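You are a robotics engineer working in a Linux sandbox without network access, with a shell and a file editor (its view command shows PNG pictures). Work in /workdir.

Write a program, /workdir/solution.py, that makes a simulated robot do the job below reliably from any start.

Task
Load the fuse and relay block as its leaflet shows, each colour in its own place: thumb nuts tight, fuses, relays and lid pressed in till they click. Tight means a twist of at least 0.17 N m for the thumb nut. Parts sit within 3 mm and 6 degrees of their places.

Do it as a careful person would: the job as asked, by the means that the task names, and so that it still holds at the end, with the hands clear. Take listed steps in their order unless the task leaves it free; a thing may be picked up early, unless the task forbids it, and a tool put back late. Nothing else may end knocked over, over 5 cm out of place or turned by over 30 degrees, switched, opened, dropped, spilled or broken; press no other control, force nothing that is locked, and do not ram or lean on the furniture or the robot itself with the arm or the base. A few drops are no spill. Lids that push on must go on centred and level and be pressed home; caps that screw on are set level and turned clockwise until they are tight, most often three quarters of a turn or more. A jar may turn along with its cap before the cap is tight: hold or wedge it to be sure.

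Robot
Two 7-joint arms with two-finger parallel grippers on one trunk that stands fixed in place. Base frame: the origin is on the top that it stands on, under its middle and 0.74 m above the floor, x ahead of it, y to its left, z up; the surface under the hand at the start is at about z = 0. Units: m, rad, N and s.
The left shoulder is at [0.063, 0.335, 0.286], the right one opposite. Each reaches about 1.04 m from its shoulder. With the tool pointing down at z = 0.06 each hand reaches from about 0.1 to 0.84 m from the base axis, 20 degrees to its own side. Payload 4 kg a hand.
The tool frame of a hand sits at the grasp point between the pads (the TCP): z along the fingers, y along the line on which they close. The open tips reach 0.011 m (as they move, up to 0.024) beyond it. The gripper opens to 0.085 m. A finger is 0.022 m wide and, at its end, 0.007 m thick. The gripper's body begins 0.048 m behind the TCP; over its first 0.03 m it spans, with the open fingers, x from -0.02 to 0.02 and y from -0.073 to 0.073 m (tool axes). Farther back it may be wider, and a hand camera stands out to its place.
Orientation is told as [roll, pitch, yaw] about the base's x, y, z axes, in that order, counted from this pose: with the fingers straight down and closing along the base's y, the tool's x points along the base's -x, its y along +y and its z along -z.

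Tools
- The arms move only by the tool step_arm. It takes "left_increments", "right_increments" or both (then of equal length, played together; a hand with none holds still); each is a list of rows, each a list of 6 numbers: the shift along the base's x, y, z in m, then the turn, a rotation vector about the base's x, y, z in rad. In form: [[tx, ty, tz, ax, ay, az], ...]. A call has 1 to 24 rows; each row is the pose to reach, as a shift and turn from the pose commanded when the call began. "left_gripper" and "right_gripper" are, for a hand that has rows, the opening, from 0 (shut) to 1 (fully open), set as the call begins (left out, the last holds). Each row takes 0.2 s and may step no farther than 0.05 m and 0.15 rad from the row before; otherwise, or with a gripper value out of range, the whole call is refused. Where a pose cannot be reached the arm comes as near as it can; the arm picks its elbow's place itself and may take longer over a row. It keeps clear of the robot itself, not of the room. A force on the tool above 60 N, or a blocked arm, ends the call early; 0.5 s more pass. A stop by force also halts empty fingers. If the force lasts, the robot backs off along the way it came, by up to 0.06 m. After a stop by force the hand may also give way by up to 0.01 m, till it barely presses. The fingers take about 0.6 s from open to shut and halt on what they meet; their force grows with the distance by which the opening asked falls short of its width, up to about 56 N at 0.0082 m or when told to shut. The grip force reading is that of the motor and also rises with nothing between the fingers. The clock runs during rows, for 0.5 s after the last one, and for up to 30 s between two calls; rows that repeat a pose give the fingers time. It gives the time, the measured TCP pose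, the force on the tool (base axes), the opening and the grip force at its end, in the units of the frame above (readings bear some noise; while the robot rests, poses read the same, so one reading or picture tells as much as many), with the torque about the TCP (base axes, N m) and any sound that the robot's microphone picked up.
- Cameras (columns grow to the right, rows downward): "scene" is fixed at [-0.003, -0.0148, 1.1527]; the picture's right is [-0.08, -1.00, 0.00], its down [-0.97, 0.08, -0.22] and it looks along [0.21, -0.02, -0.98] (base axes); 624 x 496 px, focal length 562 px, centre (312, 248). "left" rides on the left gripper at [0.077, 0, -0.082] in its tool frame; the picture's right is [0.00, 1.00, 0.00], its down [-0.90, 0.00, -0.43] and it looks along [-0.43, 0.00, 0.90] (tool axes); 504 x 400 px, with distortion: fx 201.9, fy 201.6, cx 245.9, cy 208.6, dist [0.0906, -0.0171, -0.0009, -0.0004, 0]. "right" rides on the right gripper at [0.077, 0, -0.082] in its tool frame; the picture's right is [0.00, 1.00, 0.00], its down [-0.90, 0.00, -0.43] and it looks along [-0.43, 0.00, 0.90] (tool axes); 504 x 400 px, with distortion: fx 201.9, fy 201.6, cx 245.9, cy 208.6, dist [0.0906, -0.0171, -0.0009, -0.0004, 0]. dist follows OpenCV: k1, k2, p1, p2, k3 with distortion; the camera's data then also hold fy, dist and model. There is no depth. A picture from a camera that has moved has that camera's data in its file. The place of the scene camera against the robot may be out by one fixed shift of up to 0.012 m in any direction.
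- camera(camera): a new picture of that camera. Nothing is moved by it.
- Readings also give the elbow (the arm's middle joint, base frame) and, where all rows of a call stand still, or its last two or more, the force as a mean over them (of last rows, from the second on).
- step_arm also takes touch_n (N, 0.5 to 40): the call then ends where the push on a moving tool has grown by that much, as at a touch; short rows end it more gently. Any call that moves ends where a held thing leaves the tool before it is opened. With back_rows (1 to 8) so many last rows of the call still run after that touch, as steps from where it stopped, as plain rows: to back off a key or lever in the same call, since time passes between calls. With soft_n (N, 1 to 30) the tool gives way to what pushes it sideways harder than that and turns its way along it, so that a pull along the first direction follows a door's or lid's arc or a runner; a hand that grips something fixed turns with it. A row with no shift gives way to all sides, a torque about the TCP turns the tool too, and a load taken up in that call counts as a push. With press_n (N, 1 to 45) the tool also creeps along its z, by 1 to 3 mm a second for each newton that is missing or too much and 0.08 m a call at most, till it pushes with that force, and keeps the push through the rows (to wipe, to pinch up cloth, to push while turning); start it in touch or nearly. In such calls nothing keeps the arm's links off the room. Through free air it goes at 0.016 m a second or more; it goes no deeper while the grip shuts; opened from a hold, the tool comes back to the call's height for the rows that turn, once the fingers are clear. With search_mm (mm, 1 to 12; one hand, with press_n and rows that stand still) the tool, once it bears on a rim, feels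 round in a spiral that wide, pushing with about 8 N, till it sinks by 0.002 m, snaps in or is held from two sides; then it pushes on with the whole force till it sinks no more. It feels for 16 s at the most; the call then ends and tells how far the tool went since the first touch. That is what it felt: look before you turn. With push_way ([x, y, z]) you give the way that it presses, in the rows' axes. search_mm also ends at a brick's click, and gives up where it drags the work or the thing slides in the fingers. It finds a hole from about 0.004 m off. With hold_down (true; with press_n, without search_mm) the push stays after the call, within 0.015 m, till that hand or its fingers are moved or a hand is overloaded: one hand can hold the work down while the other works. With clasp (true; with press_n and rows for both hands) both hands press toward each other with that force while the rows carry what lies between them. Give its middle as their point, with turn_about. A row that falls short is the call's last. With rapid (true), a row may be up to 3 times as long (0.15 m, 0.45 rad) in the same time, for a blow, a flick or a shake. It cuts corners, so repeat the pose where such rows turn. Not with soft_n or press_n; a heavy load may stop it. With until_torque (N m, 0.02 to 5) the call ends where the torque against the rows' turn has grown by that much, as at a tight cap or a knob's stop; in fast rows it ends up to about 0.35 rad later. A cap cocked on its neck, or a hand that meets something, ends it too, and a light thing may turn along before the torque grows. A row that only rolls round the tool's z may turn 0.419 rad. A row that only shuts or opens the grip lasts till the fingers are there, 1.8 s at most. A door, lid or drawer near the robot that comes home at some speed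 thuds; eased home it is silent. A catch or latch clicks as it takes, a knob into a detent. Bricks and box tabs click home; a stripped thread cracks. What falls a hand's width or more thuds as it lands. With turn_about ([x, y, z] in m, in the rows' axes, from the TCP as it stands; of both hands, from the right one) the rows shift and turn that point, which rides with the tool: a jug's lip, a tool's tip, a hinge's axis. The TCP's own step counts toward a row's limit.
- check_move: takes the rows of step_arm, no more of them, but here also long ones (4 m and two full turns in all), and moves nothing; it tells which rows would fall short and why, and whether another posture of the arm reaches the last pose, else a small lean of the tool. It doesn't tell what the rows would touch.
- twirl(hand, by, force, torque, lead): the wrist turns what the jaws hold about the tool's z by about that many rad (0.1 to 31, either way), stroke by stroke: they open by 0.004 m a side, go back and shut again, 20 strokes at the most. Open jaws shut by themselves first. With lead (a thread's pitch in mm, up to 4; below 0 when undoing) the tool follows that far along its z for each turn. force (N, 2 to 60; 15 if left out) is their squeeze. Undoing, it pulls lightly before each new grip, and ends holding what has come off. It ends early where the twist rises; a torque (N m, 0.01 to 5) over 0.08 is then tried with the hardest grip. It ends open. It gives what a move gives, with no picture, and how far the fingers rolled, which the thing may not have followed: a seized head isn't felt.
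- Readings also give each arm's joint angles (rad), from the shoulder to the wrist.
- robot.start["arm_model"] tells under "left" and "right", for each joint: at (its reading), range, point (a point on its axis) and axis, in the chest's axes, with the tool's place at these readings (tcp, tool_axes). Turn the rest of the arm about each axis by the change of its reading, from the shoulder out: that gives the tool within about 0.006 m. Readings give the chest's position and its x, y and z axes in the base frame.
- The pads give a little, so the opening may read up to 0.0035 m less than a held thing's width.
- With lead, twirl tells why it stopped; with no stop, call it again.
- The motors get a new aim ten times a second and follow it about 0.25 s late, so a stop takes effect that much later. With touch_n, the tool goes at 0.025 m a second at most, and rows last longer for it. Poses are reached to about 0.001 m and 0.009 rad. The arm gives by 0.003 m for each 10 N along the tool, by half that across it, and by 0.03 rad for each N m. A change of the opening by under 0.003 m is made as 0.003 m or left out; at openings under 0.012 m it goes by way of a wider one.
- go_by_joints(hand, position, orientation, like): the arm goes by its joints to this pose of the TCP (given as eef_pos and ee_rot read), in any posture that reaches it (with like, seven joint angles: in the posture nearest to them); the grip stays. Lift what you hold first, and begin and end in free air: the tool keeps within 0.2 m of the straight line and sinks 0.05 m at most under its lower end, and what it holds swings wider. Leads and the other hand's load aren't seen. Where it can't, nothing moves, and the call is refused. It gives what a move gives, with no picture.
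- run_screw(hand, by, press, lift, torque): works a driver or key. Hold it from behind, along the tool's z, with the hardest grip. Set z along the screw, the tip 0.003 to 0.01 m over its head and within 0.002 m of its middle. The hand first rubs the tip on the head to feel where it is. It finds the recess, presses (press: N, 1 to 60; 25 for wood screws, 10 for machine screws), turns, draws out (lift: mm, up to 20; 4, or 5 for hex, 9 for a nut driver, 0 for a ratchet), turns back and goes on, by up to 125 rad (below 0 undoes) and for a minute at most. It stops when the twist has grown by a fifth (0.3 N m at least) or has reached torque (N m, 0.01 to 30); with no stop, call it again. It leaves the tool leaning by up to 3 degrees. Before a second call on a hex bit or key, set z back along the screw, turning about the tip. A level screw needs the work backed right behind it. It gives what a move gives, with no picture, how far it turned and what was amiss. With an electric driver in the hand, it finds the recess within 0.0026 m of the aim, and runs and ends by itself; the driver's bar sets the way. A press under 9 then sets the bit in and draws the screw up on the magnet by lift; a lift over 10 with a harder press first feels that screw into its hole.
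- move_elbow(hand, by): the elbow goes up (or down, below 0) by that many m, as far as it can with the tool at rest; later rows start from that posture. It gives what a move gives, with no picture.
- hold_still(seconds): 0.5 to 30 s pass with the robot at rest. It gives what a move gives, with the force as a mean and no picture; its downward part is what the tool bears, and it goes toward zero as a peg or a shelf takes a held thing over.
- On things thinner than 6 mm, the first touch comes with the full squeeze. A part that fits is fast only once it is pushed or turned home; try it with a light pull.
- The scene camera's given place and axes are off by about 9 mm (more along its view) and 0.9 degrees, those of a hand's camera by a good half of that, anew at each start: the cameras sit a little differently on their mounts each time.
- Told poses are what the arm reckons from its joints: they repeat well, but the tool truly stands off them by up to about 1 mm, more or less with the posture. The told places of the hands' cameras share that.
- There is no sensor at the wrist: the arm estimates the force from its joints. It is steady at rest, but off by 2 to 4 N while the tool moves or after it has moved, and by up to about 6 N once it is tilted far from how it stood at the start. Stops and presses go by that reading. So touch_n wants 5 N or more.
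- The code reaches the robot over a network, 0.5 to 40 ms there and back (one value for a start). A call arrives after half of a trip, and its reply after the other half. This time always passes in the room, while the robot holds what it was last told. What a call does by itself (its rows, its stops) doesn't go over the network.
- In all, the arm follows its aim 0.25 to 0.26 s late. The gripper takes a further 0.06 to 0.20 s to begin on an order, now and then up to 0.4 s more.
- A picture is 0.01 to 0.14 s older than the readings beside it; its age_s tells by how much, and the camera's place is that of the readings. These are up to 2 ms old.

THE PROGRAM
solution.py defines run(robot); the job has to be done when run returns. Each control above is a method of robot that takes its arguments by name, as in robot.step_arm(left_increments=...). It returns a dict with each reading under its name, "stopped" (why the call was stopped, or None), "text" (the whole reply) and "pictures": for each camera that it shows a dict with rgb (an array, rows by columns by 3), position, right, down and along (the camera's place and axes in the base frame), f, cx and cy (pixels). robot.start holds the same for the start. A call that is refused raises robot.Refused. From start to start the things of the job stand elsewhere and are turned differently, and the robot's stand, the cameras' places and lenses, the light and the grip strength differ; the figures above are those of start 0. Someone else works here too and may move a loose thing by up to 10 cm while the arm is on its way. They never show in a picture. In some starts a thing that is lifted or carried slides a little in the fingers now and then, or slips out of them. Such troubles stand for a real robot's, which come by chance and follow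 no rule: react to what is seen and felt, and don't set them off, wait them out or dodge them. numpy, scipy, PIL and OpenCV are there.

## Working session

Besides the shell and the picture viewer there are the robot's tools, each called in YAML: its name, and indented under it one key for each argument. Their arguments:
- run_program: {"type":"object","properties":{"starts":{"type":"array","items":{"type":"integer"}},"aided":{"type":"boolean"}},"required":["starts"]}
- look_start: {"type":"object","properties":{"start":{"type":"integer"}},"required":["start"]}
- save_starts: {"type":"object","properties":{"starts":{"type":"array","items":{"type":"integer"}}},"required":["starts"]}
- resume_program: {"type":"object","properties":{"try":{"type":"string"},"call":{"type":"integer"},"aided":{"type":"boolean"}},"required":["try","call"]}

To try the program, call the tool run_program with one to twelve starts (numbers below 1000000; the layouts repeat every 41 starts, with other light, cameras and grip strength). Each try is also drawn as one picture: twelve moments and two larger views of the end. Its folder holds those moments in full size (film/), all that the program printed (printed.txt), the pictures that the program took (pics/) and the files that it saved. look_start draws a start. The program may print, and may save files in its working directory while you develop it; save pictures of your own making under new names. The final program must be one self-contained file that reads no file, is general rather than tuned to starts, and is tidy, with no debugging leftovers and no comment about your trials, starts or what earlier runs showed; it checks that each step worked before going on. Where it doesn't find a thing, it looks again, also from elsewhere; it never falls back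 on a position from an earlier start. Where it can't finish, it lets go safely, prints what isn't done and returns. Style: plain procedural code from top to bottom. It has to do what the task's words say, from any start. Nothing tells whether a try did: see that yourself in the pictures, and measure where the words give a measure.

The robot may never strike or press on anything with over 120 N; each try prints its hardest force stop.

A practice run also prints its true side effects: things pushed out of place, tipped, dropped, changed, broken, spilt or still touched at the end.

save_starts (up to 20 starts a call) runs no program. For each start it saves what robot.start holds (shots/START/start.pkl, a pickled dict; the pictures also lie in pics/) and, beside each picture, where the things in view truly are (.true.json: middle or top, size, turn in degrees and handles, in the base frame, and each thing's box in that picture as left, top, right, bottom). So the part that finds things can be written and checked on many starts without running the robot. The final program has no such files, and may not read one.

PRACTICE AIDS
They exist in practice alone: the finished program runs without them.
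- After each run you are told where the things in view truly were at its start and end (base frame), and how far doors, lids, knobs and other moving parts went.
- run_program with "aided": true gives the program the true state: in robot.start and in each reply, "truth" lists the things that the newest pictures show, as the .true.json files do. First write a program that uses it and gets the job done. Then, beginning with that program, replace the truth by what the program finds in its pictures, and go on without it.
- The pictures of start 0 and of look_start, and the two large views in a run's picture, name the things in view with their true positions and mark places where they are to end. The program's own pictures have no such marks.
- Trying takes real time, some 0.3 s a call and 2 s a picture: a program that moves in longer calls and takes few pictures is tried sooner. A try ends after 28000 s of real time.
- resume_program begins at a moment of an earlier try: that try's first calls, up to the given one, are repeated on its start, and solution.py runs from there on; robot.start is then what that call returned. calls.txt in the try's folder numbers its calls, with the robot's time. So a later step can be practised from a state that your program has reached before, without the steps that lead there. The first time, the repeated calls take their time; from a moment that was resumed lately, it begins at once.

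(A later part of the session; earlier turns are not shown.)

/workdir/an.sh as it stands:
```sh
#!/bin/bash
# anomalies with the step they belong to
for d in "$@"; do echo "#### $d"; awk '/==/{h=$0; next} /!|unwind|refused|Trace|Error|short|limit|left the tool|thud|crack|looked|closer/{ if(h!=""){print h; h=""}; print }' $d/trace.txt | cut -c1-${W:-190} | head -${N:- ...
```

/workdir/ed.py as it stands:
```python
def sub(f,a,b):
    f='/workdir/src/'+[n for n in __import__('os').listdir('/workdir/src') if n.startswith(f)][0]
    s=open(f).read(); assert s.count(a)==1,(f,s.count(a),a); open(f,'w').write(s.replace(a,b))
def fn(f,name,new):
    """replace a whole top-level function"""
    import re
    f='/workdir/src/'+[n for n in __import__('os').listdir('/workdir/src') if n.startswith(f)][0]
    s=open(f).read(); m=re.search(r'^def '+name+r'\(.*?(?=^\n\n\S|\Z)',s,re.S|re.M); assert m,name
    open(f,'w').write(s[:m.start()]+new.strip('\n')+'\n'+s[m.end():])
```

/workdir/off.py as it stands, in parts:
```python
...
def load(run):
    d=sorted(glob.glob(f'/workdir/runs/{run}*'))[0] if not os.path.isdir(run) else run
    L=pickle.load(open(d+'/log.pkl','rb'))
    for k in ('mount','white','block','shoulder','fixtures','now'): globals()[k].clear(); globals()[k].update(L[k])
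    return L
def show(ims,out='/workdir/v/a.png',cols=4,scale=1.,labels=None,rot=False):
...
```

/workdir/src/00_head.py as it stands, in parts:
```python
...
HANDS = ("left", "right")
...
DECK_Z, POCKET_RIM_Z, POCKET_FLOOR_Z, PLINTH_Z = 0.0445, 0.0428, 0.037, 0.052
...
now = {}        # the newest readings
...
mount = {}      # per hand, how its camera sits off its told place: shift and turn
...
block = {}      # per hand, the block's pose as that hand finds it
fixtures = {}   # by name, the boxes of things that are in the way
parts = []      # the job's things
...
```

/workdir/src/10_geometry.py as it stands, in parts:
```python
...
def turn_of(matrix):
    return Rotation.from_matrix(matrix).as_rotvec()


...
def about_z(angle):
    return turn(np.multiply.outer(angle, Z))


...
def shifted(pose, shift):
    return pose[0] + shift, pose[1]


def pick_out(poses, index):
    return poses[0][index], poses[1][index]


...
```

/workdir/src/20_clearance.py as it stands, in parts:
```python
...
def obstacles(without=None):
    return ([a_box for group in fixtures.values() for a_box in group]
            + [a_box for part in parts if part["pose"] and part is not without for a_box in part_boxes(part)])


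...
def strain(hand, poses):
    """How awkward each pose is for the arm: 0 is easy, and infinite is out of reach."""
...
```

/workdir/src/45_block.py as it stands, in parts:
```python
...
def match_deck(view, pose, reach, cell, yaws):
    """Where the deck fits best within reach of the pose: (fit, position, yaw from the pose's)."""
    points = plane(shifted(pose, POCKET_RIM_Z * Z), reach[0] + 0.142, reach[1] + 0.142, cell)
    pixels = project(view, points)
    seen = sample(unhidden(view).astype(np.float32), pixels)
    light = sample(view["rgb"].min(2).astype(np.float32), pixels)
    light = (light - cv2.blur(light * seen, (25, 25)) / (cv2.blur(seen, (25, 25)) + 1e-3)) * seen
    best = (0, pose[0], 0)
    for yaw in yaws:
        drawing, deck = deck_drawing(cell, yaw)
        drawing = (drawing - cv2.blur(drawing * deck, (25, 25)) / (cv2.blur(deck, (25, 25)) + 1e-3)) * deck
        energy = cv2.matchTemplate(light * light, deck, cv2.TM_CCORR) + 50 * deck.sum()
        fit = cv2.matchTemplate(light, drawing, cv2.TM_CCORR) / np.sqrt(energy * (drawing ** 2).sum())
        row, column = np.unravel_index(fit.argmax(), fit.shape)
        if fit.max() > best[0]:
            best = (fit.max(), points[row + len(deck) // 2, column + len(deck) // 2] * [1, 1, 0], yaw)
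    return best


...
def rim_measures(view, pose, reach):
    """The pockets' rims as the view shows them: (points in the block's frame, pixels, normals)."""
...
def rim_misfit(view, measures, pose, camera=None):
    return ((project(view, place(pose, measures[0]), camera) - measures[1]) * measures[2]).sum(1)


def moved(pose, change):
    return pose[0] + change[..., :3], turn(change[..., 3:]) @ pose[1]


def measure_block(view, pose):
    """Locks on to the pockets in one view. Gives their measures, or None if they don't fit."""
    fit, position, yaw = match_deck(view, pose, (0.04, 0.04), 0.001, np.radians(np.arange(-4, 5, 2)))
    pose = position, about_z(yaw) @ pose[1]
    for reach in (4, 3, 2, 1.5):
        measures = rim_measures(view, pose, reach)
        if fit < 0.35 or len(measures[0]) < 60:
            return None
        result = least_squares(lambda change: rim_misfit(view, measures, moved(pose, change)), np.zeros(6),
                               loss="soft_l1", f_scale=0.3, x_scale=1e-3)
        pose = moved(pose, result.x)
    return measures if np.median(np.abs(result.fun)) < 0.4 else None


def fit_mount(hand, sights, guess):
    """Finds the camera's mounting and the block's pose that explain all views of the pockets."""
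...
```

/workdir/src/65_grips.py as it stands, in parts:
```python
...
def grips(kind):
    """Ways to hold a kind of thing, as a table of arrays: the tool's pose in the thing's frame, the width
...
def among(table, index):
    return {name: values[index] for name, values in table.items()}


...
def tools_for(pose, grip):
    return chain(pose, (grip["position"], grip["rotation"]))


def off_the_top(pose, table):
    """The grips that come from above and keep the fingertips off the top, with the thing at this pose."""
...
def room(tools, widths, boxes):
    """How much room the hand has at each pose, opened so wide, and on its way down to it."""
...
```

```bash
cd /workdir; cat runs/034_start62/trace.txt | cut -c1-200; N=50 ./an.sh runs/034_start71
```

```text
[141 c99] cpu 4.5808
#### runs/034_start71
[12 c5]     unwind left [-0.07, 0.34, 1.02, 1.52, -0.28, 1.45, 0.31] [-0.82, 0.24, -0.03, 1.44, 0.0, 1.47, -0.0]
[236 c153] == red thumb nut [52.4, 77.0]
[259 c166]       step p [219.3, 112.7, 93.5] F [0.6, 2.0, 0.2] w 0.0 | stopped in row 8 (right hand): the held thing left the tool
[259 c166]    !travel failed right [0.278, -0.063, 0.136] stopped in row 8 (right hand): the held thing left the tool; the commanded pose is now the measured one [0.79, 0.76, -0.7, 1.71, 0.6
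[259 c166]   !lost red thumb nut [219.3, 112.7, 93.5] True
[290 c187]   closer [208.3, 141.4, 12.5] up[0.0, 0.0, 1.0] true-bel [0.7, -0.4, 0.5] tilt 0 yaw -108.0
[290 c187]   looked for red thumb nut [208.3, 141.4, 12.5] up[0.0, 0.0, 1.0] None true-bel [0.7, -0.4, 0.5] tilt 0 yaw -108.0
[935 c340] == red fuse [-5.0, 45.0]
[956 c352]       step p [158.7, -659.5, 64.1] F [1.4, 2.1, -0.6] w 0.0 | stopped in row 11 (right hand): the held thing left the tool
[956 c352]    !travel failed right [0.159, -0.66, 0.065] stopped in row 11 (right hand): the held thing left the tool; the commanded pose is now the measured one [-0.67, 0.63, 0.86, 2.2, -0.
[956 c352]   !lost red fuse [158.7, -659.5, 64.1] True
[982 c372]   closer [148.7, -657.7, 4.5] up[1.0, 0.0, 0.0] true-bel [1.3, -0.3, 0.5] tilt 90 yaw -173.0
[982 c372]   looked for red fuse [148.7, -657.7, 4.5] up[1.0, 0.0, 0.0] None true-bel [1.3, -0.3, 0.5] tilt 90 yaw -173.0
[1000 c382]       step p [363.1, -421.1, 149.5] F [2.5, 2.7, 0.6] w 0.0 | heard: thud stopped in row 19 (right hand): the held thing left the tool
[1000 c382]    !travel failed right [0.219, -0.076, 0.112] stopped in row 19 (right hand): the held thing left the tool; the commanded pose is now the measured one [0.8, 0.92, 1.06, 1.83, -0
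[1000 c382]   !lost red fuse [363.1, -421.1, 149.5] True
[1028 c402]   closer [271.4, -376.2, 12.4] up[0.81, 0.59, 0.05] true-bel [1.6, 0.2, 0.6] tilt 92 yaw 13.0
[1028 c402]   looked for red fuse [271.4, -376.2, 12.4] up[0.81, 0.59, 0.05] None true-bel [1.6, 0.2, 0.6] tilt 92 yaw 13.0
[1036 c408]   !lost red fuse [269.1, -376.6, 12.4] False
[1036 c408]   !take failed
[1062 c426]   closer [274.3, -374.4, 4.5] up[1.0, 0.0, 0.0] true-bel [1.7, -0.6, 0.5] tilt 90 yaw 137.0
[1062 c426]   looked for red fuse [274.3, -374.4, 4.5] up[1.0, 0.0, 0.0] None true-bel [1.7, -0.6, 0.5] tilt 90 yaw 137.0
[1071 c432]   !lost red fuse [273.6, -374.5, 4.5] False
[1071 c432]   !take failed
[1096 c450]   closer [274.0, -374.6, 4.5] up[1.0, 0.0, 0.0] true-bel [2.0, -0.4, 0.5] tilt 90 yaw 137.0
[1096 c450]   looked for red fuse [274.0, -374.6, 4.5] up[1.0, 0.0, 0.0] None true-bel [2.0, -0.4, 0.5] tilt 90 yaw 137.0
[1110 c457]   !lost red fuse [275.6, -374.4, 27.8] True
[1112 c458]   !take failed
[1136 c476]   closer [274.9, -368.7, 4.5] up[1.0, 0.0, 0.0] true-bel [2.1, -0.3, 0.5] tilt 90 yaw 91.0
[1136 c476]   looked for red fuse [274.9, -368.7, 4.5] up[1.0, 0.0, 0.0] None true-bel [2.1, -0.3, 0.5] tilt 90 yaw 91.0
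[1145 c482]   !lost red fuse [274.5, -369.1, 28.2] True
[1146 c483]   !take failed
[1177 c502]   closer [275.5, -364.2, 4.5] up[1.0, 0.0, 0.0] true-bel [0.5, 0.2, 0.5] tilt 90 yaw 92.0
[1177 c502]   looked for red fuse [275.5, -364.2, 4.5] up[1.0, 0.0, 0.0] None true-bel [0.5, 0.2, 0.5] tilt 90 yaw 92.0
[1185 c506]     unwind right [-0.14, 0.3, 0.9, 1.52, -0.24, 1.43, 0.26] [-0.82, 0.23, -0.02, 1.45, 0.01, 1.46, -0.0]
[1186 c508]    !travel failed left [0.272, -0.364, 0.067] None [-0.64, 0.24, 0.22, 1.51, -0.05, 1.4, 0.06]
[1186 c508]   !take failed
[1200 c514]   !lost red fuse [275.3, -364.5, 27.3] True
[1201 c515]   !take failed
[1225 c533]   closer [275.6, -348.4, 4.5] up[1.0, 0.0, 0.0] true-bel [1.4, -0.6, 0.5] tilt 90 yaw 81.0
[1225 c533]   looked for red fuse [275.6, -348.4, 4.5] up[1.0, 0.0, 0.0] None true-bel [1.4, -0.6, 0.5] tilt 90 yaw 81.0
[1234 c537]     unwind right [-1.58, 0.5, -1.25, 1.47, 0.47, 1.51, -0.46] [-0.83, 0.24, -0.04, 1.44, 0.01, 1.47, -0.0]
[1379 c616] == red fuse [-51.0, 101.0]
[1379 c616]   !nudge red fuse [136.1, -287.5, 4.5] up[1.0, 0.0, 0.0] None
[1379 c616]   !make room
[1379 c616]   !lost red fuse [136.1, -287.5, 4.5] False
[1394 c626]   looked for red fuse [136.7, -287.8, 4.5] up[1.0, 0.0, 0.0] None true-bel [1.3, 0.8, 0.5] tilt 90 yaw -144.0
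[1394 c626]   !nudge red fuse [136.7, -287.8, 4.5] up[1.0, 0.0, 0.0] None
[1394 c626]   !make room
[1394 c626]   !lost red fuse [136.7, -287.8, 4.5] False
```

View /workdir/runs/034_start62/film.png

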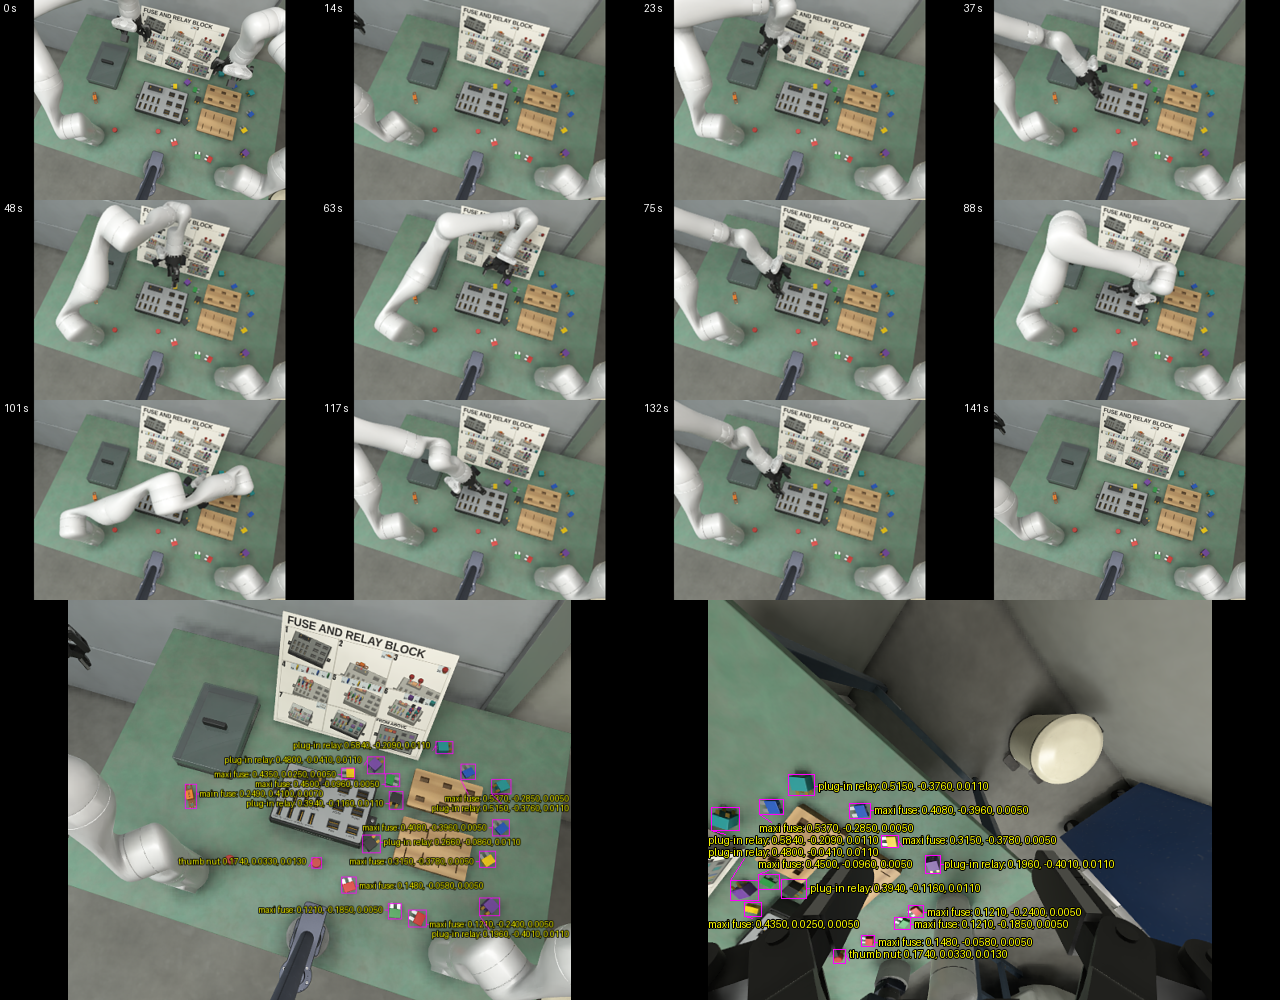

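```bash
cd /workdir; cat > t40.py <<'E'
exec(open('off.py').read())
L=load('034_start62'); V=L['views']; print(len(V),L['mount'],L['block'])
b=fixtures['block'][0]; guess=(b[0],b[1]); print(guess[0]*1e3,turn_of(guess[1]))
mount.clear()
ims=[]
for v in V:
    if v['tag']!='cal': continue
    v.pop('free',None)
    fit,position,yaw=match_deck(v,guess,(.04,.04),.001,np.radians(np.arange(-4,5,2)))
    pose=position,about_z(yaw)@guess[1]; o=[]
    for reach in (4,3,2,1.5):
        m=rim_measures(v,pose,reach); o.append(len(m[0]))
        if len(m[0])<10: break
        r=least_squares(lambda c: rim_misfit(v,m,moved(pose,c)),np.zeros(6),loss='soft_l1',f_scale=.3,x_scale=1e-3); pose=moved(pose,r.x)
    print(round(fit,2),position*1e3,round(yaw,3),o,np.median(np.abs(r.fun)).round(2))
    ims.append(v['rgb'])
show(ims[:8],cols=4,scale=.8)
E
python3 t40.py
```

```text
29 {} {}
[326.  63.   0.] [0. 0. 0.]
0.32 [320.  66.   0.] 0.0 [119, 207, 207, 207] 0.13
0.25 [321.  94.   0.] 0.035 [112, 111, 113, 99] 0.35
0.33 [320.  62.   0.] 0.0 [120, 159, 160, 183] 0.25
0.27 [325.  65.   0.] 0.035 [152, 173, 180, 178] 0.44
0.32 [323.  63.   0.] 0.0 [125, 150, 147, 142] 0.5
0.33 [326.  67.   0.] 0.035 [139, 177, 176, 180] 0.47
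0.25 [322.  98.   0.] 0.0 [76, 75, 73, 74] 0.22
0.27 [321.  67.   0.] 0.035 [127, 170, 198, 192] 0.19
0.26 [326.  41.   0.] 0.035 [100, 89, 88, 90] 0.17
0.32 [323.  62.   0.] 0.0 [130, 167, 180, 178] 0.28
0.29 [320.  64.   0.] 0.0 [144, 179, 196, 196] 0.2
0.25 [320.  95.   0.] 0.035 [96, 87, 85, 83] 0.15
0.3 [323.  69.   0.] 0.035 [140, 187, 206, 209] 0.2
0.26 [321.  61.   0.] 0.0 [138, 160, 164, 170] 0.5
0.31 [320.  66.   0.] 0.0 [122, 208, 207, 207] 0.18
0.25 [321.  93.   0.] 0.035 [112, 110, 108, 107] 0.76
0.33 [320.  62.   0.] 0.0 [126, 145, 147, 140] 0.57
0.27 [325.  65.   0.] 0.035 [152, 177, 177, 179] 0.44
0.31 [324.  63.   0.] 0.0 [121, 171, 179, 179] 0.24
0.34 [327.  67.   0.] 0.035 [149, 175, 181, 190] 0.46
0.25 [322.  98.   0.] 0.0 [75, 76, 73, 72] 0.2
0.27 [321.  66.   0.] 0.035 [130, 172, 192, 192] 0.2
0.26 [323.  68.   0.] 0.0 [122, 158, 163, 176] 0.73
0.33 [323.  62.   0.] 0.0 [126, 168, 178, 176] 0.25
0.3 [320.  64.   0.] 0.0 [150, 182, 196, 196] 0.2
0.25 [320.  66.   0.] 0.035 [129, 146, 167, 162] 0.66
0.3 [323.  69.   0.] 0.035 [142, 190, 210, 210] 0.19
0.26 [323.  34.   0.] 0.035 [101, 96, 94, 92] 0.2
```

View /workdir/v/a.png

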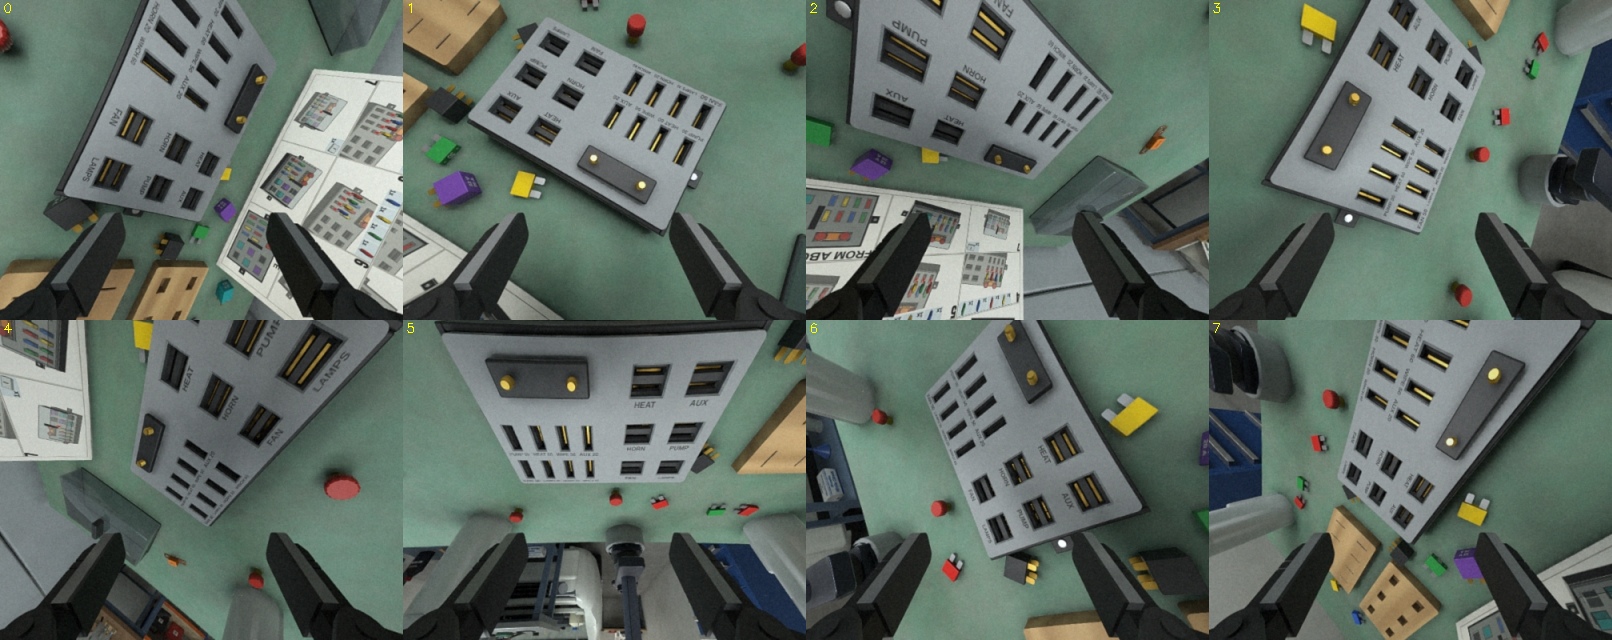

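```bash
cd /workdir; python3 - <<'E'
from ed import *
sub('45','''            best = (fit.max(), points[row + len(deck) // 2, column + len(deck) // 2] * [1, 1, 0], yaw)''',
'''            best = (fit.max(), points[row + len(deck) // 2, column + len(deck) // 2] - POCKET_RIM_Z * Z, yaw)''')
sub('45','''    fit, position, yaw = match_deck(view, pose, (0.04, 0.04), 0.001, np.radians(np.arange(-4, 5, 2)))
''','''    fit, position, yaw = max((match_deck(view, shifted(pose, height * Z), (0.04, 0.04), 0.001, np.radians(np.arange(-4, 5, 2)))
                              for height in np.arange(-3, 4) * 0.005), key=lambda match: match[0])
''')
E
cat > t41.py <<'E'
exec(open('off.py').read())
np.set_printoptions(precision=1)
_m=match_deck; F=[]
def match_deck(*a):
    r=_m(*a); F.append(r[0]); return r
for d in sys.argv[1:]:
    L=load(d); V=L['views']; b=fixtures['block'][0]; guess=(b[0],b[1]); old=dict(mount); mount.clear(); t=time.time()
    for hand in HANDS:
        S=[];fits=[]
        for v in [v for v in V if v['tag']=='cal' and v['name']==hand][:8]:
            v.pop('free',None); F.clear(); m=measure_block(v,guess); fits.append((max(F),F[3])); S+=[(v,m)] if m else []
        if S: ok=fit_mount(hand,S,guess); print(d[5:],hand,len(S),ok,'fit %.2f (flat %.2f)'%tuple(np.min(fits,0)),mount[hand]*1e3,block[hand][0][:2]*1e3,round(time.time()-t))
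E
python3 t41.py runs/034_start{62,63,64,65,66,67,68,70,71,72,73,74}
```

```text
034_start62 left 8 True fit 0.69 (flat 0.25) [ 1.1 -4.1 18.8 -3.3 -1.3 -2.1] [324.5  59.8] 7
034_start63 left 7 True fit 0.72 (flat 0.60) [-1.4  1.8  6.4  5.8 -2.2 -0.6] [324.4 160.7] 6
034_start63 right 8 True fit 0.72 (flat 0.66) [ 4.5  3.5  0.1 -7.4  5.2 -3.6] [324.7 161.1] 14
034_start64 left 8 True fit 0.77 (flat 0.44) [  0.5  -0.6 -12.3   1.   -5.8   3. ] [324.7  59.6] 7
034_start64 right 8 True fit 0.74 (flat 0.54) [-1.7 -1.8 -9.   6.1  5.4 -6.9] [325.4  58.9] 14
034_start65 left 8 True fit 0.77 (flat 0.69) [ 2.5 -4.8 -6.  -5.3 -5.3  9.2] [324.2 160. ] 7
034_start65 right 7 True fit 0.72 (flat 0.42) [ 2.9  1.  10.  -3.6  5.4  0.7] [324.2 160.6] 14
034_start66 left 8 True fit 0.71 (flat 0.55) [-4.5  3.5 -7.6  2.2  6.7  8.9] [ 324.5 -140.2] 7
034_start66 right 8 True fit 0.76 (flat 0.64) [ 0.1 -2.4  3.7  1.5  4.7  6.8] [ 324.6 -141. ] 14
034_start67 left 7 True fit 0.72 (flat 0.46) [ 5.9 -1.3  9.1 -0.4 -1.  -8.3] [325. 160.] 7
034_start67 right 8 True fit 0.71 (flat 0.65) [  3.9  -0.   -4.5   6.7   7.5 -10.4] [325.4 160.6] 13
034_start68 left 8 True fit 0.71 (flat 0.64) [ -4.1   5.4   3.3   1.1   7.8 -10.4] [324.2 -40.2] 7
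034_start68 right 8 True fit 0.74 (flat 0.68) [ -4.   -0.1   1.5   5.3  -1.7 -11.7] [324.6 -40.2] 13
034_start70 left 8 True fit 0.73 (flat 0.64) [ 2.3 -2.2  3.6  2.2 -3.5  9.2] [324.9  58.8] 7
034_start70 right 8 True fit 0.72 (flat 0.67) [ 0.7  4.1 -3.  -1.4  1.3  6.2] [323.9  59.3] 13
034_start71 left 8 True fit 0.74 (flat 0.68) [ 1.9 -1.6  3.6 -3.2 -2.3  1.8] [ 224.5 -140.3] 6
034_start71 right 8 True fit 0.72 (flat 0.68) [ 0.2  6.1 -1.4 -3.5  5.3 -3. ] [ 224.1 -139.6] 13
034_start72 left 8 True fit 0.74 (flat 0.74) [-1.   3.5 -0.7  6.9  8.4 -8. ] [ 324.8 -139.8] 7
034_start72 right 8 True fit 0.74 (flat 0.73) [ 2.2  0.2 -1.6  6.2  9.2 -9.9] [ 324.7 -139.1] 13
034_start73 left 8 True fit 0.73 (flat 0.73) [-1.9  2.9 -1.6 -1.8  5.5  3.6] [324.5 -40.1] 7
034_start73 right 8 True fit 0.69 (flat 0.69) [-3.1  1.5 -3.9 -5.7  4.8 -8.8] [324.3 -41.1] 13
034_start74 left 8 True fit 0.73 (flat 0.71) [-0.4  1.1 -3.7 -2.9 -0.1  3.1] [324.6  60.5] 7
034_start74 right 8 True fit 0.73 (flat 0.71) [ 2.1  3.6 -2.4  2.6  1.2  6.2] [323.7  60.9] 13
```

```bash
cd /workdir; awk '/c340\] ==/,/c630\]/' runs/034_start71/trace.txt | cut -c1-200 | grep -v "looked for" | sed -n '8,70p'; tail -5 runs/034_start71/trace.txt | cut -c1-200
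```

```text
[982 c372]   closer [148.7, -657.7, 4.5] up[1.0, 0.0, 0.0] true-bel [1.3, -0.3, 0.5] tilt 90 yaw -173.0
[982 c372]   take right direct [148.7, -657.7, 4.5] up[1.0, 0.0, 0.0] v0.2 w29 gap8 tilt60
[988 c375]     refit [-1.0, -0.3, 0.0] 0.4deg fill 0.88 true-bel [2.3, 0.0, 0.5] tilt 90 yaw -173.0
[1000 c382]       step p [363.1, -421.1, 149.5] F [2.5, 2.7, 0.6] w 0.0 | heard: thud stopped in row 19 (right hand): the held thing left the tool
[1000 c382]    !travel failed right [0.219, -0.076, 0.112] stopped in row 19 (right hand): the held thing left the tool; the commanded pose is now the measured one [0.8, 0.92, 1.06, 1.83, -0.09, 1.23,
[1000 c382]   !lost red fuse [363.1, -421.1, 149.5] True
[1028 c402]   closer [271.4, -376.2, 12.4] up[0.81, 0.59, 0.05] true-bel [1.6, 0.2, 0.6] tilt 92 yaw 13.0
[1028 c402]   take right stage [271.4, -376.2, 12.4] up[0.81, 0.59, 0.05] v-2.0 w34 gap8 tilt36
[1030 c405]     refit [-2.3, -0.4, 0.0] 5.2deg fill 0.88 true-bel [3.9, 0.6, 0.6] tilt 92 yaw 13.0
[1034 c407]       step p [273.3, -373.3, 40.9] F [0.5, 2.6, 2.6] w 50.3 | stopped in row 14 (right hand): TOUCH
[1036 c408]   !lost red fuse [269.1, -376.6, 12.4] False
[1036 c408]   !take failed
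[1062 c426]   closer [274.3, -374.4, 4.5] up[1.0, 0.0, 0.0] true-bel [1.7, -0.6, 0.5] tilt 90 yaw 137.0
[1062 c426]   take right stage [274.3, -374.4, 4.5] up[1.0, 0.0, 0.0] v-2.0 w34 gap8 tilt15
[1066 c429]     refit [-0.7, -0.1, 0.0] 4.2deg fill 0.79 true-bel [2.4, -0.5, 0.5] tilt 90 yaw 137.0
[1070 c431]       step p [273.0, -374.8, 36.3] F [-0.5, 2.2, -0.6] w 50.3 | stopped in row 13 (right hand): TOUCH
[1071 c432]   !lost red fuse [273.6, -374.5, 4.5] False
[1071 c432]   !take failed
[1096 c450]   closer [274.0, -374.6, 4.5] up[1.0, 0.0, 0.0] true-bel [2.0, -0.4, 0.5] tilt 90 yaw 137.0
[1096 c450]   take right stage [274.0, -374.6, 4.5] up[1.0, 0.0, 0.0] v-3.9 w34 gap8 tilt15
[1104 c454]     refit [1.6, -0.1, 0.0] 9.4deg fill 0.94 true-bel [0.4, -0.3, 0.5] tilt 90 yaw 137.0
[1110 c457]   !lost red fuse [275.6, -374.4, 27.8] True
[1112 c458]   !take failed
[1136 c476]   closer [274.9, -368.7, 4.5] up[1.0, 0.0, 0.0] true-bel [2.1, -0.3, 0.5] tilt 90 yaw 91.0
[1136 c476]   take right stage [274.9, -368.7, 4.5] up[1.0, 0.0, 0.0] v-3.1 w34 gap8 tilt15
[1139 c479]     refit [-1.1, 0.2, 0.0] 2.9deg fill 0.74 true-bel [3.2, -0.5, 0.5] tilt 90 yaw 91.0
[1145 c482]   !lost red fuse [274.5, -369.1, 28.2] True
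[1146 c483]   !take failed
[1177 c502]   closer [275.5, -364.2, 4.5] up[1.0, 0.0, 0.0] true-bel [0.5, 0.2, 0.5] tilt 90 yaw 92.0
[1177 c502]   take left stage [275.5, -364.2, 4.5] up[1.0, 0.0, 0.0] v-3.4 w34 gap8 tilt15
[1185 c506]     unwind right [-0.14, 0.3, 0.9, 1.52, -0.24, 1.43, 0.26] [-0.82, 0.23, -0.02, 1.45, 0.01, 1.46, -0.0]
[1186 c508]    !travel failed left [0.272, -0.364, 0.067] None [-0.64, 0.24, 0.22, 1.51, -0.05, 1.4, 0.06]
[1186 c508]   !take failed
[1186 c508]   take right stage [275.5, -364.2, 4.5] up[1.0, 0.0, 0.0] v-3.9 w34 gap8 tilt15
[1194 c511]     refit [-0.2, 0.0, 0.0] 1.3deg fill 0.96 true-bel [0.7, 0.2, 0.5] tilt 90 yaw 92.0
[1200 c514]   !lost red fuse [275.3, -364.5, 27.3] True
[1201 c515]   !take failed
[1225 c533]   closer [275.6, -348.4, 4.5] up[1.0, 0.0, 0.0] true-bel [1.4, -0.6, 0.5] tilt 90 yaw 81.0
[1225 c533]   take left stage [275.6, -348.4, 4.5] up[1.0, 0.0, 0.0] v-1.7 w34 gap8 tilt0
[1234 c537]     unwind right [-1.58, 0.5, -1.25, 1.47, 0.47, 1.51, -0.46] [-0.83, 0.24, -0.04, 1.44, 0.01, 1.47, -0.0]
[1244 c543]     refit [0.2, -0.4, 0.0] 4.6deg fill 0.85 true-bel [1.1, -0.2, 0.5] tilt 90 yaw 81.0
[1266 c555]     refit [-1.1, 0.3, 0.0] 1.0deg fill 0.91 true-bel [1.0, 0.6, 0.5] tilt 90 yaw -150.0
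[1266 c555]     set down True [155.1, 60.1, 4.5] [-1.1, 0.3, 0.0]
[1266 c555]   take left direct [154.0, 60.4, 4.5] up[1.0, 0.0, 0.0] v0.2 w29 gap8 tilt60
[1271 c558]     refit [-0.1, -0.2, 0.0] 0.4deg fill 0.91 true-bel [1.1, 0.8, 0.5] tilt 90 yaw -150.0
[1284 c565]     held: seen [0, 0, 0] 0mrad true-bel [-0.0, -0.2, 0.4] tilt 1 yaw -90.0
[1290 c567]     in [-0.1, -0.1, 1.3]
[1297 c573]       step p [219.5, -96.0, 87.9] F [1.2, -0.2, 0.1] w 0.0 | stopped in row 11 (left hand): TOUCH
[1300 c574]     push from 5.7 to 0.4 F [1.2, 1.5, 14.5] drift [-0.1, 0.2] 0.004
[1302 c577] == yellow fuse [-5.0, 17.0]
[1302 c577]   take left stage [19.2, -179.0, 4.5] up[1.0, 0.0, 0.0] v-0.6 w29 gap8 tilt30
[1308 c580]     refit [1.0, -0.1, 0.0] 1.9deg fill 0.95 true-bel [-0.2, 0.2, 0.5] tilt 90 yaw -11.0
[1336 c593]     refit [-0.6, 0.1, 0.0] 0.3deg fill 0.99 true-bel [0.7, 0.1, 0.5] tilt 90 yaw -89.0
[1336 c593]     set down True [556.0, 298.8, 4.5] [-0.6, 0.1, 0.0]
[1336 c593]   take left direct [555.3, 298.9, 4.5] up[1.0, 0.0, 0.0] v0.2 w29 gap8 tilt60
[1345 c597]     refit [0.8, -0.5, 0.0] 0.6deg fill 0.96 true-bel [-0.2, 0.7, 0.5] tilt 90 yaw -89.0
[1362 c605]     held: seen [0, 0, 0] 0mrad true-bel [0.8, 0.1, 0.4] tilt 1 yaw -90.0
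[1367 c607]     in [-0.3, -0.5, 1.3]
[1374 c612]       step p [220.2, -124.1, 88.7] F [0.7, 1.3, -0.3] w 0.0 | stopped in row 11 (left hand): TOUCH
[1377 c613]     push from 6.5 to 0.4 F [1.7, 3.6, 14.3] drift [0.3, 0.0] 0.01
[1379 c616] == red fuse [-51.0, 101.0]
[1379 c616]   !nudge red fuse [136.1, -287.5, 4.5] up[1.0, 0.0, 0.0] None
[1379 c616]   !make room
[2256 c1061]   !nudge red fuse [136.8, -287.8, 4.5] up[1.0, 0.0, 0.0] None
[2256 c1061]   !make room
[2256 c1061]   !lost red fuse [136.8, -287.8, 4.5] False
[2256 c1061] !! FAILED
[2271 c1064] cpu 343.2274
```

```bash
cd /workdir; python3 - <<'E'
from ed import *
sub('45','np.arange(-3, 4) * 0.005','np.arange(-5, 6) * 0.005')
E
cat > t42.py <<'E'
exec(open('off.py').read())
L=load('034_start71'); V=L['views']
a=[v for v in V if 1030<v['time']<1100]; b=[v for v in V if 1379<v['time']<1420]
show([v['rgb'] for v in a[:1]+a[4:6]+b[:3]],cols=3,scale=1)
for p in L['parts']: print(p['kind'],p['colour'],p['pose'] and p['pose'][0].round(3)*1e3,p['done'])
E
python3 t42.py
```

```text
rack wood [ 195. -439.    9.] False
rack wood [ 346. -441.    9.] False
lid grey [367. 242.  36.] False
main fuse orange [277. -89.  59.] True
thumb nut red [ 277. -114.   66.] True
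thumb nut red [277. -63.  66.] True
fuse red [220. -95.  42.] True
fuse yellow [ 220. -123.   42.] True
fuse green [219. -39.  42.] True
fuse blue [220. -67.  42.] True
fuse red None False
fuse yellow [ 362. -114.    4.] False
fuse green [  54. -426.    5.] False
fuse blue [ 221. -582.    4.] False
relay black [ 381. -223.   11.] False
relay purple [ 498. -448.   11.] False
relay teal [ 434. -499.   11.] False
relay black [ 473. -574.   11.] False
relay purple [ 343. -618.   11.] False
relay teal [337. -46.  11.] False
```

View /workdir/v/a.png

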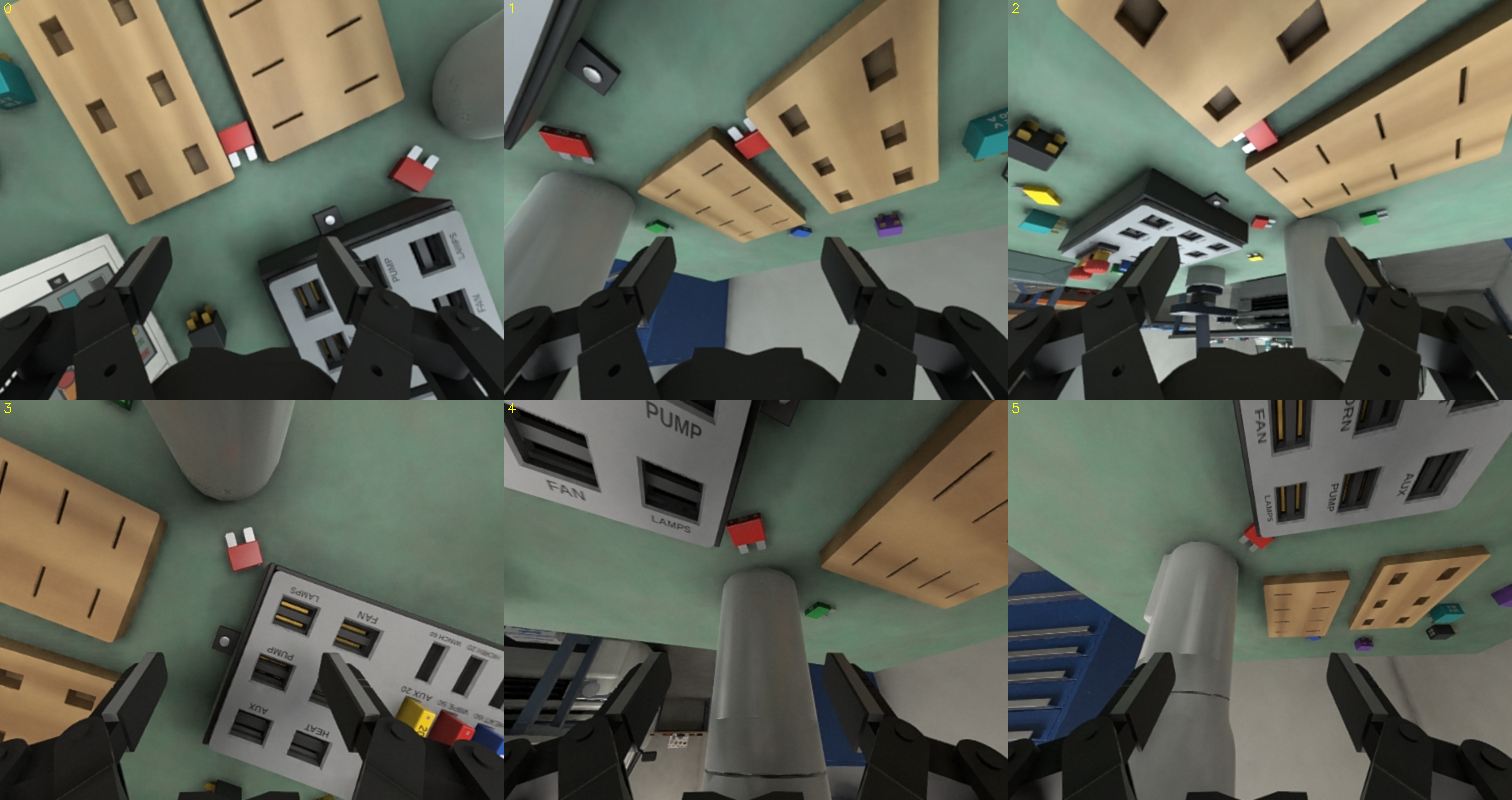

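```bash
cd /workdir; cat > t43.py <<'E'
exec(open('off.py').read())
L=load('034_start71'); V=L['views']; v=[v for v in V if 1379<v['time']<1420][3]
S=[s for c,s in L['snaps'] if c==616][0]; parts[:]=S['parts']; now.update(S['now'])
p=[p for p in parts if p['kind']=='fuse' and p['colour']=='red' and not p['done']][0]; print(p['pose'],shoulder)
T=off_the_top(p['pose'],grips('fuse')); tools=tools_for(p['pose'],T); boxes=obstacles(p)
for hand in HANDS:
    s=strain(hand,tools); ok=np.isfinite(s); print(hand,ok.sum(),len(ok))
    r=room(pick_out(tools,ok),T['width'][ok]+.006,boxes); t=among(T,ok); tl=pick_out(tools,ok)
    for k in np.unique(t['sort']):
        i=np.flatnonzero(t['sort']==k); j=i[r[i].argmax()]
        if r[j]>-.008: print('  ',k,t['width'][j],'z',tl[1][j][:,2],'x',tl[1][j][:,0],'room %.1f'%(r[j]*1e3),'val %.1f strain %.1f'%(t['value'][j],s[ok][j]))
E
python3 t43.py
```

```text
(array([ 0.14, -0.29,  0.  ]), array([[ 0.  ,  0.58,  0.81],
       [ 0.  , -0.81,  0.58],
       [ 1.  ,  0.  ,  0.  ]])) {'left': array([0.06, 0.33, 0.29]), 'right': array([ 0.06, -0.33,  0.29])}
left 330 586
   8 0.029 z [-0.41 -0.29 -0.87] x [ 0.7   0.51 -0.5 ] room -5.1 val 0.4 strain 0.0
   10 0.029 z [-0.21 -0.15 -0.97] x [ 0.78  0.56 -0.26] room -4.1 val 1.0 strain 0.0
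right 50 586
   116 0.034 z [-0.51  0.7  -0.5 ] x [-0.29  0.41  0.87] room -5.2 val -1.5 strain 0.4
```

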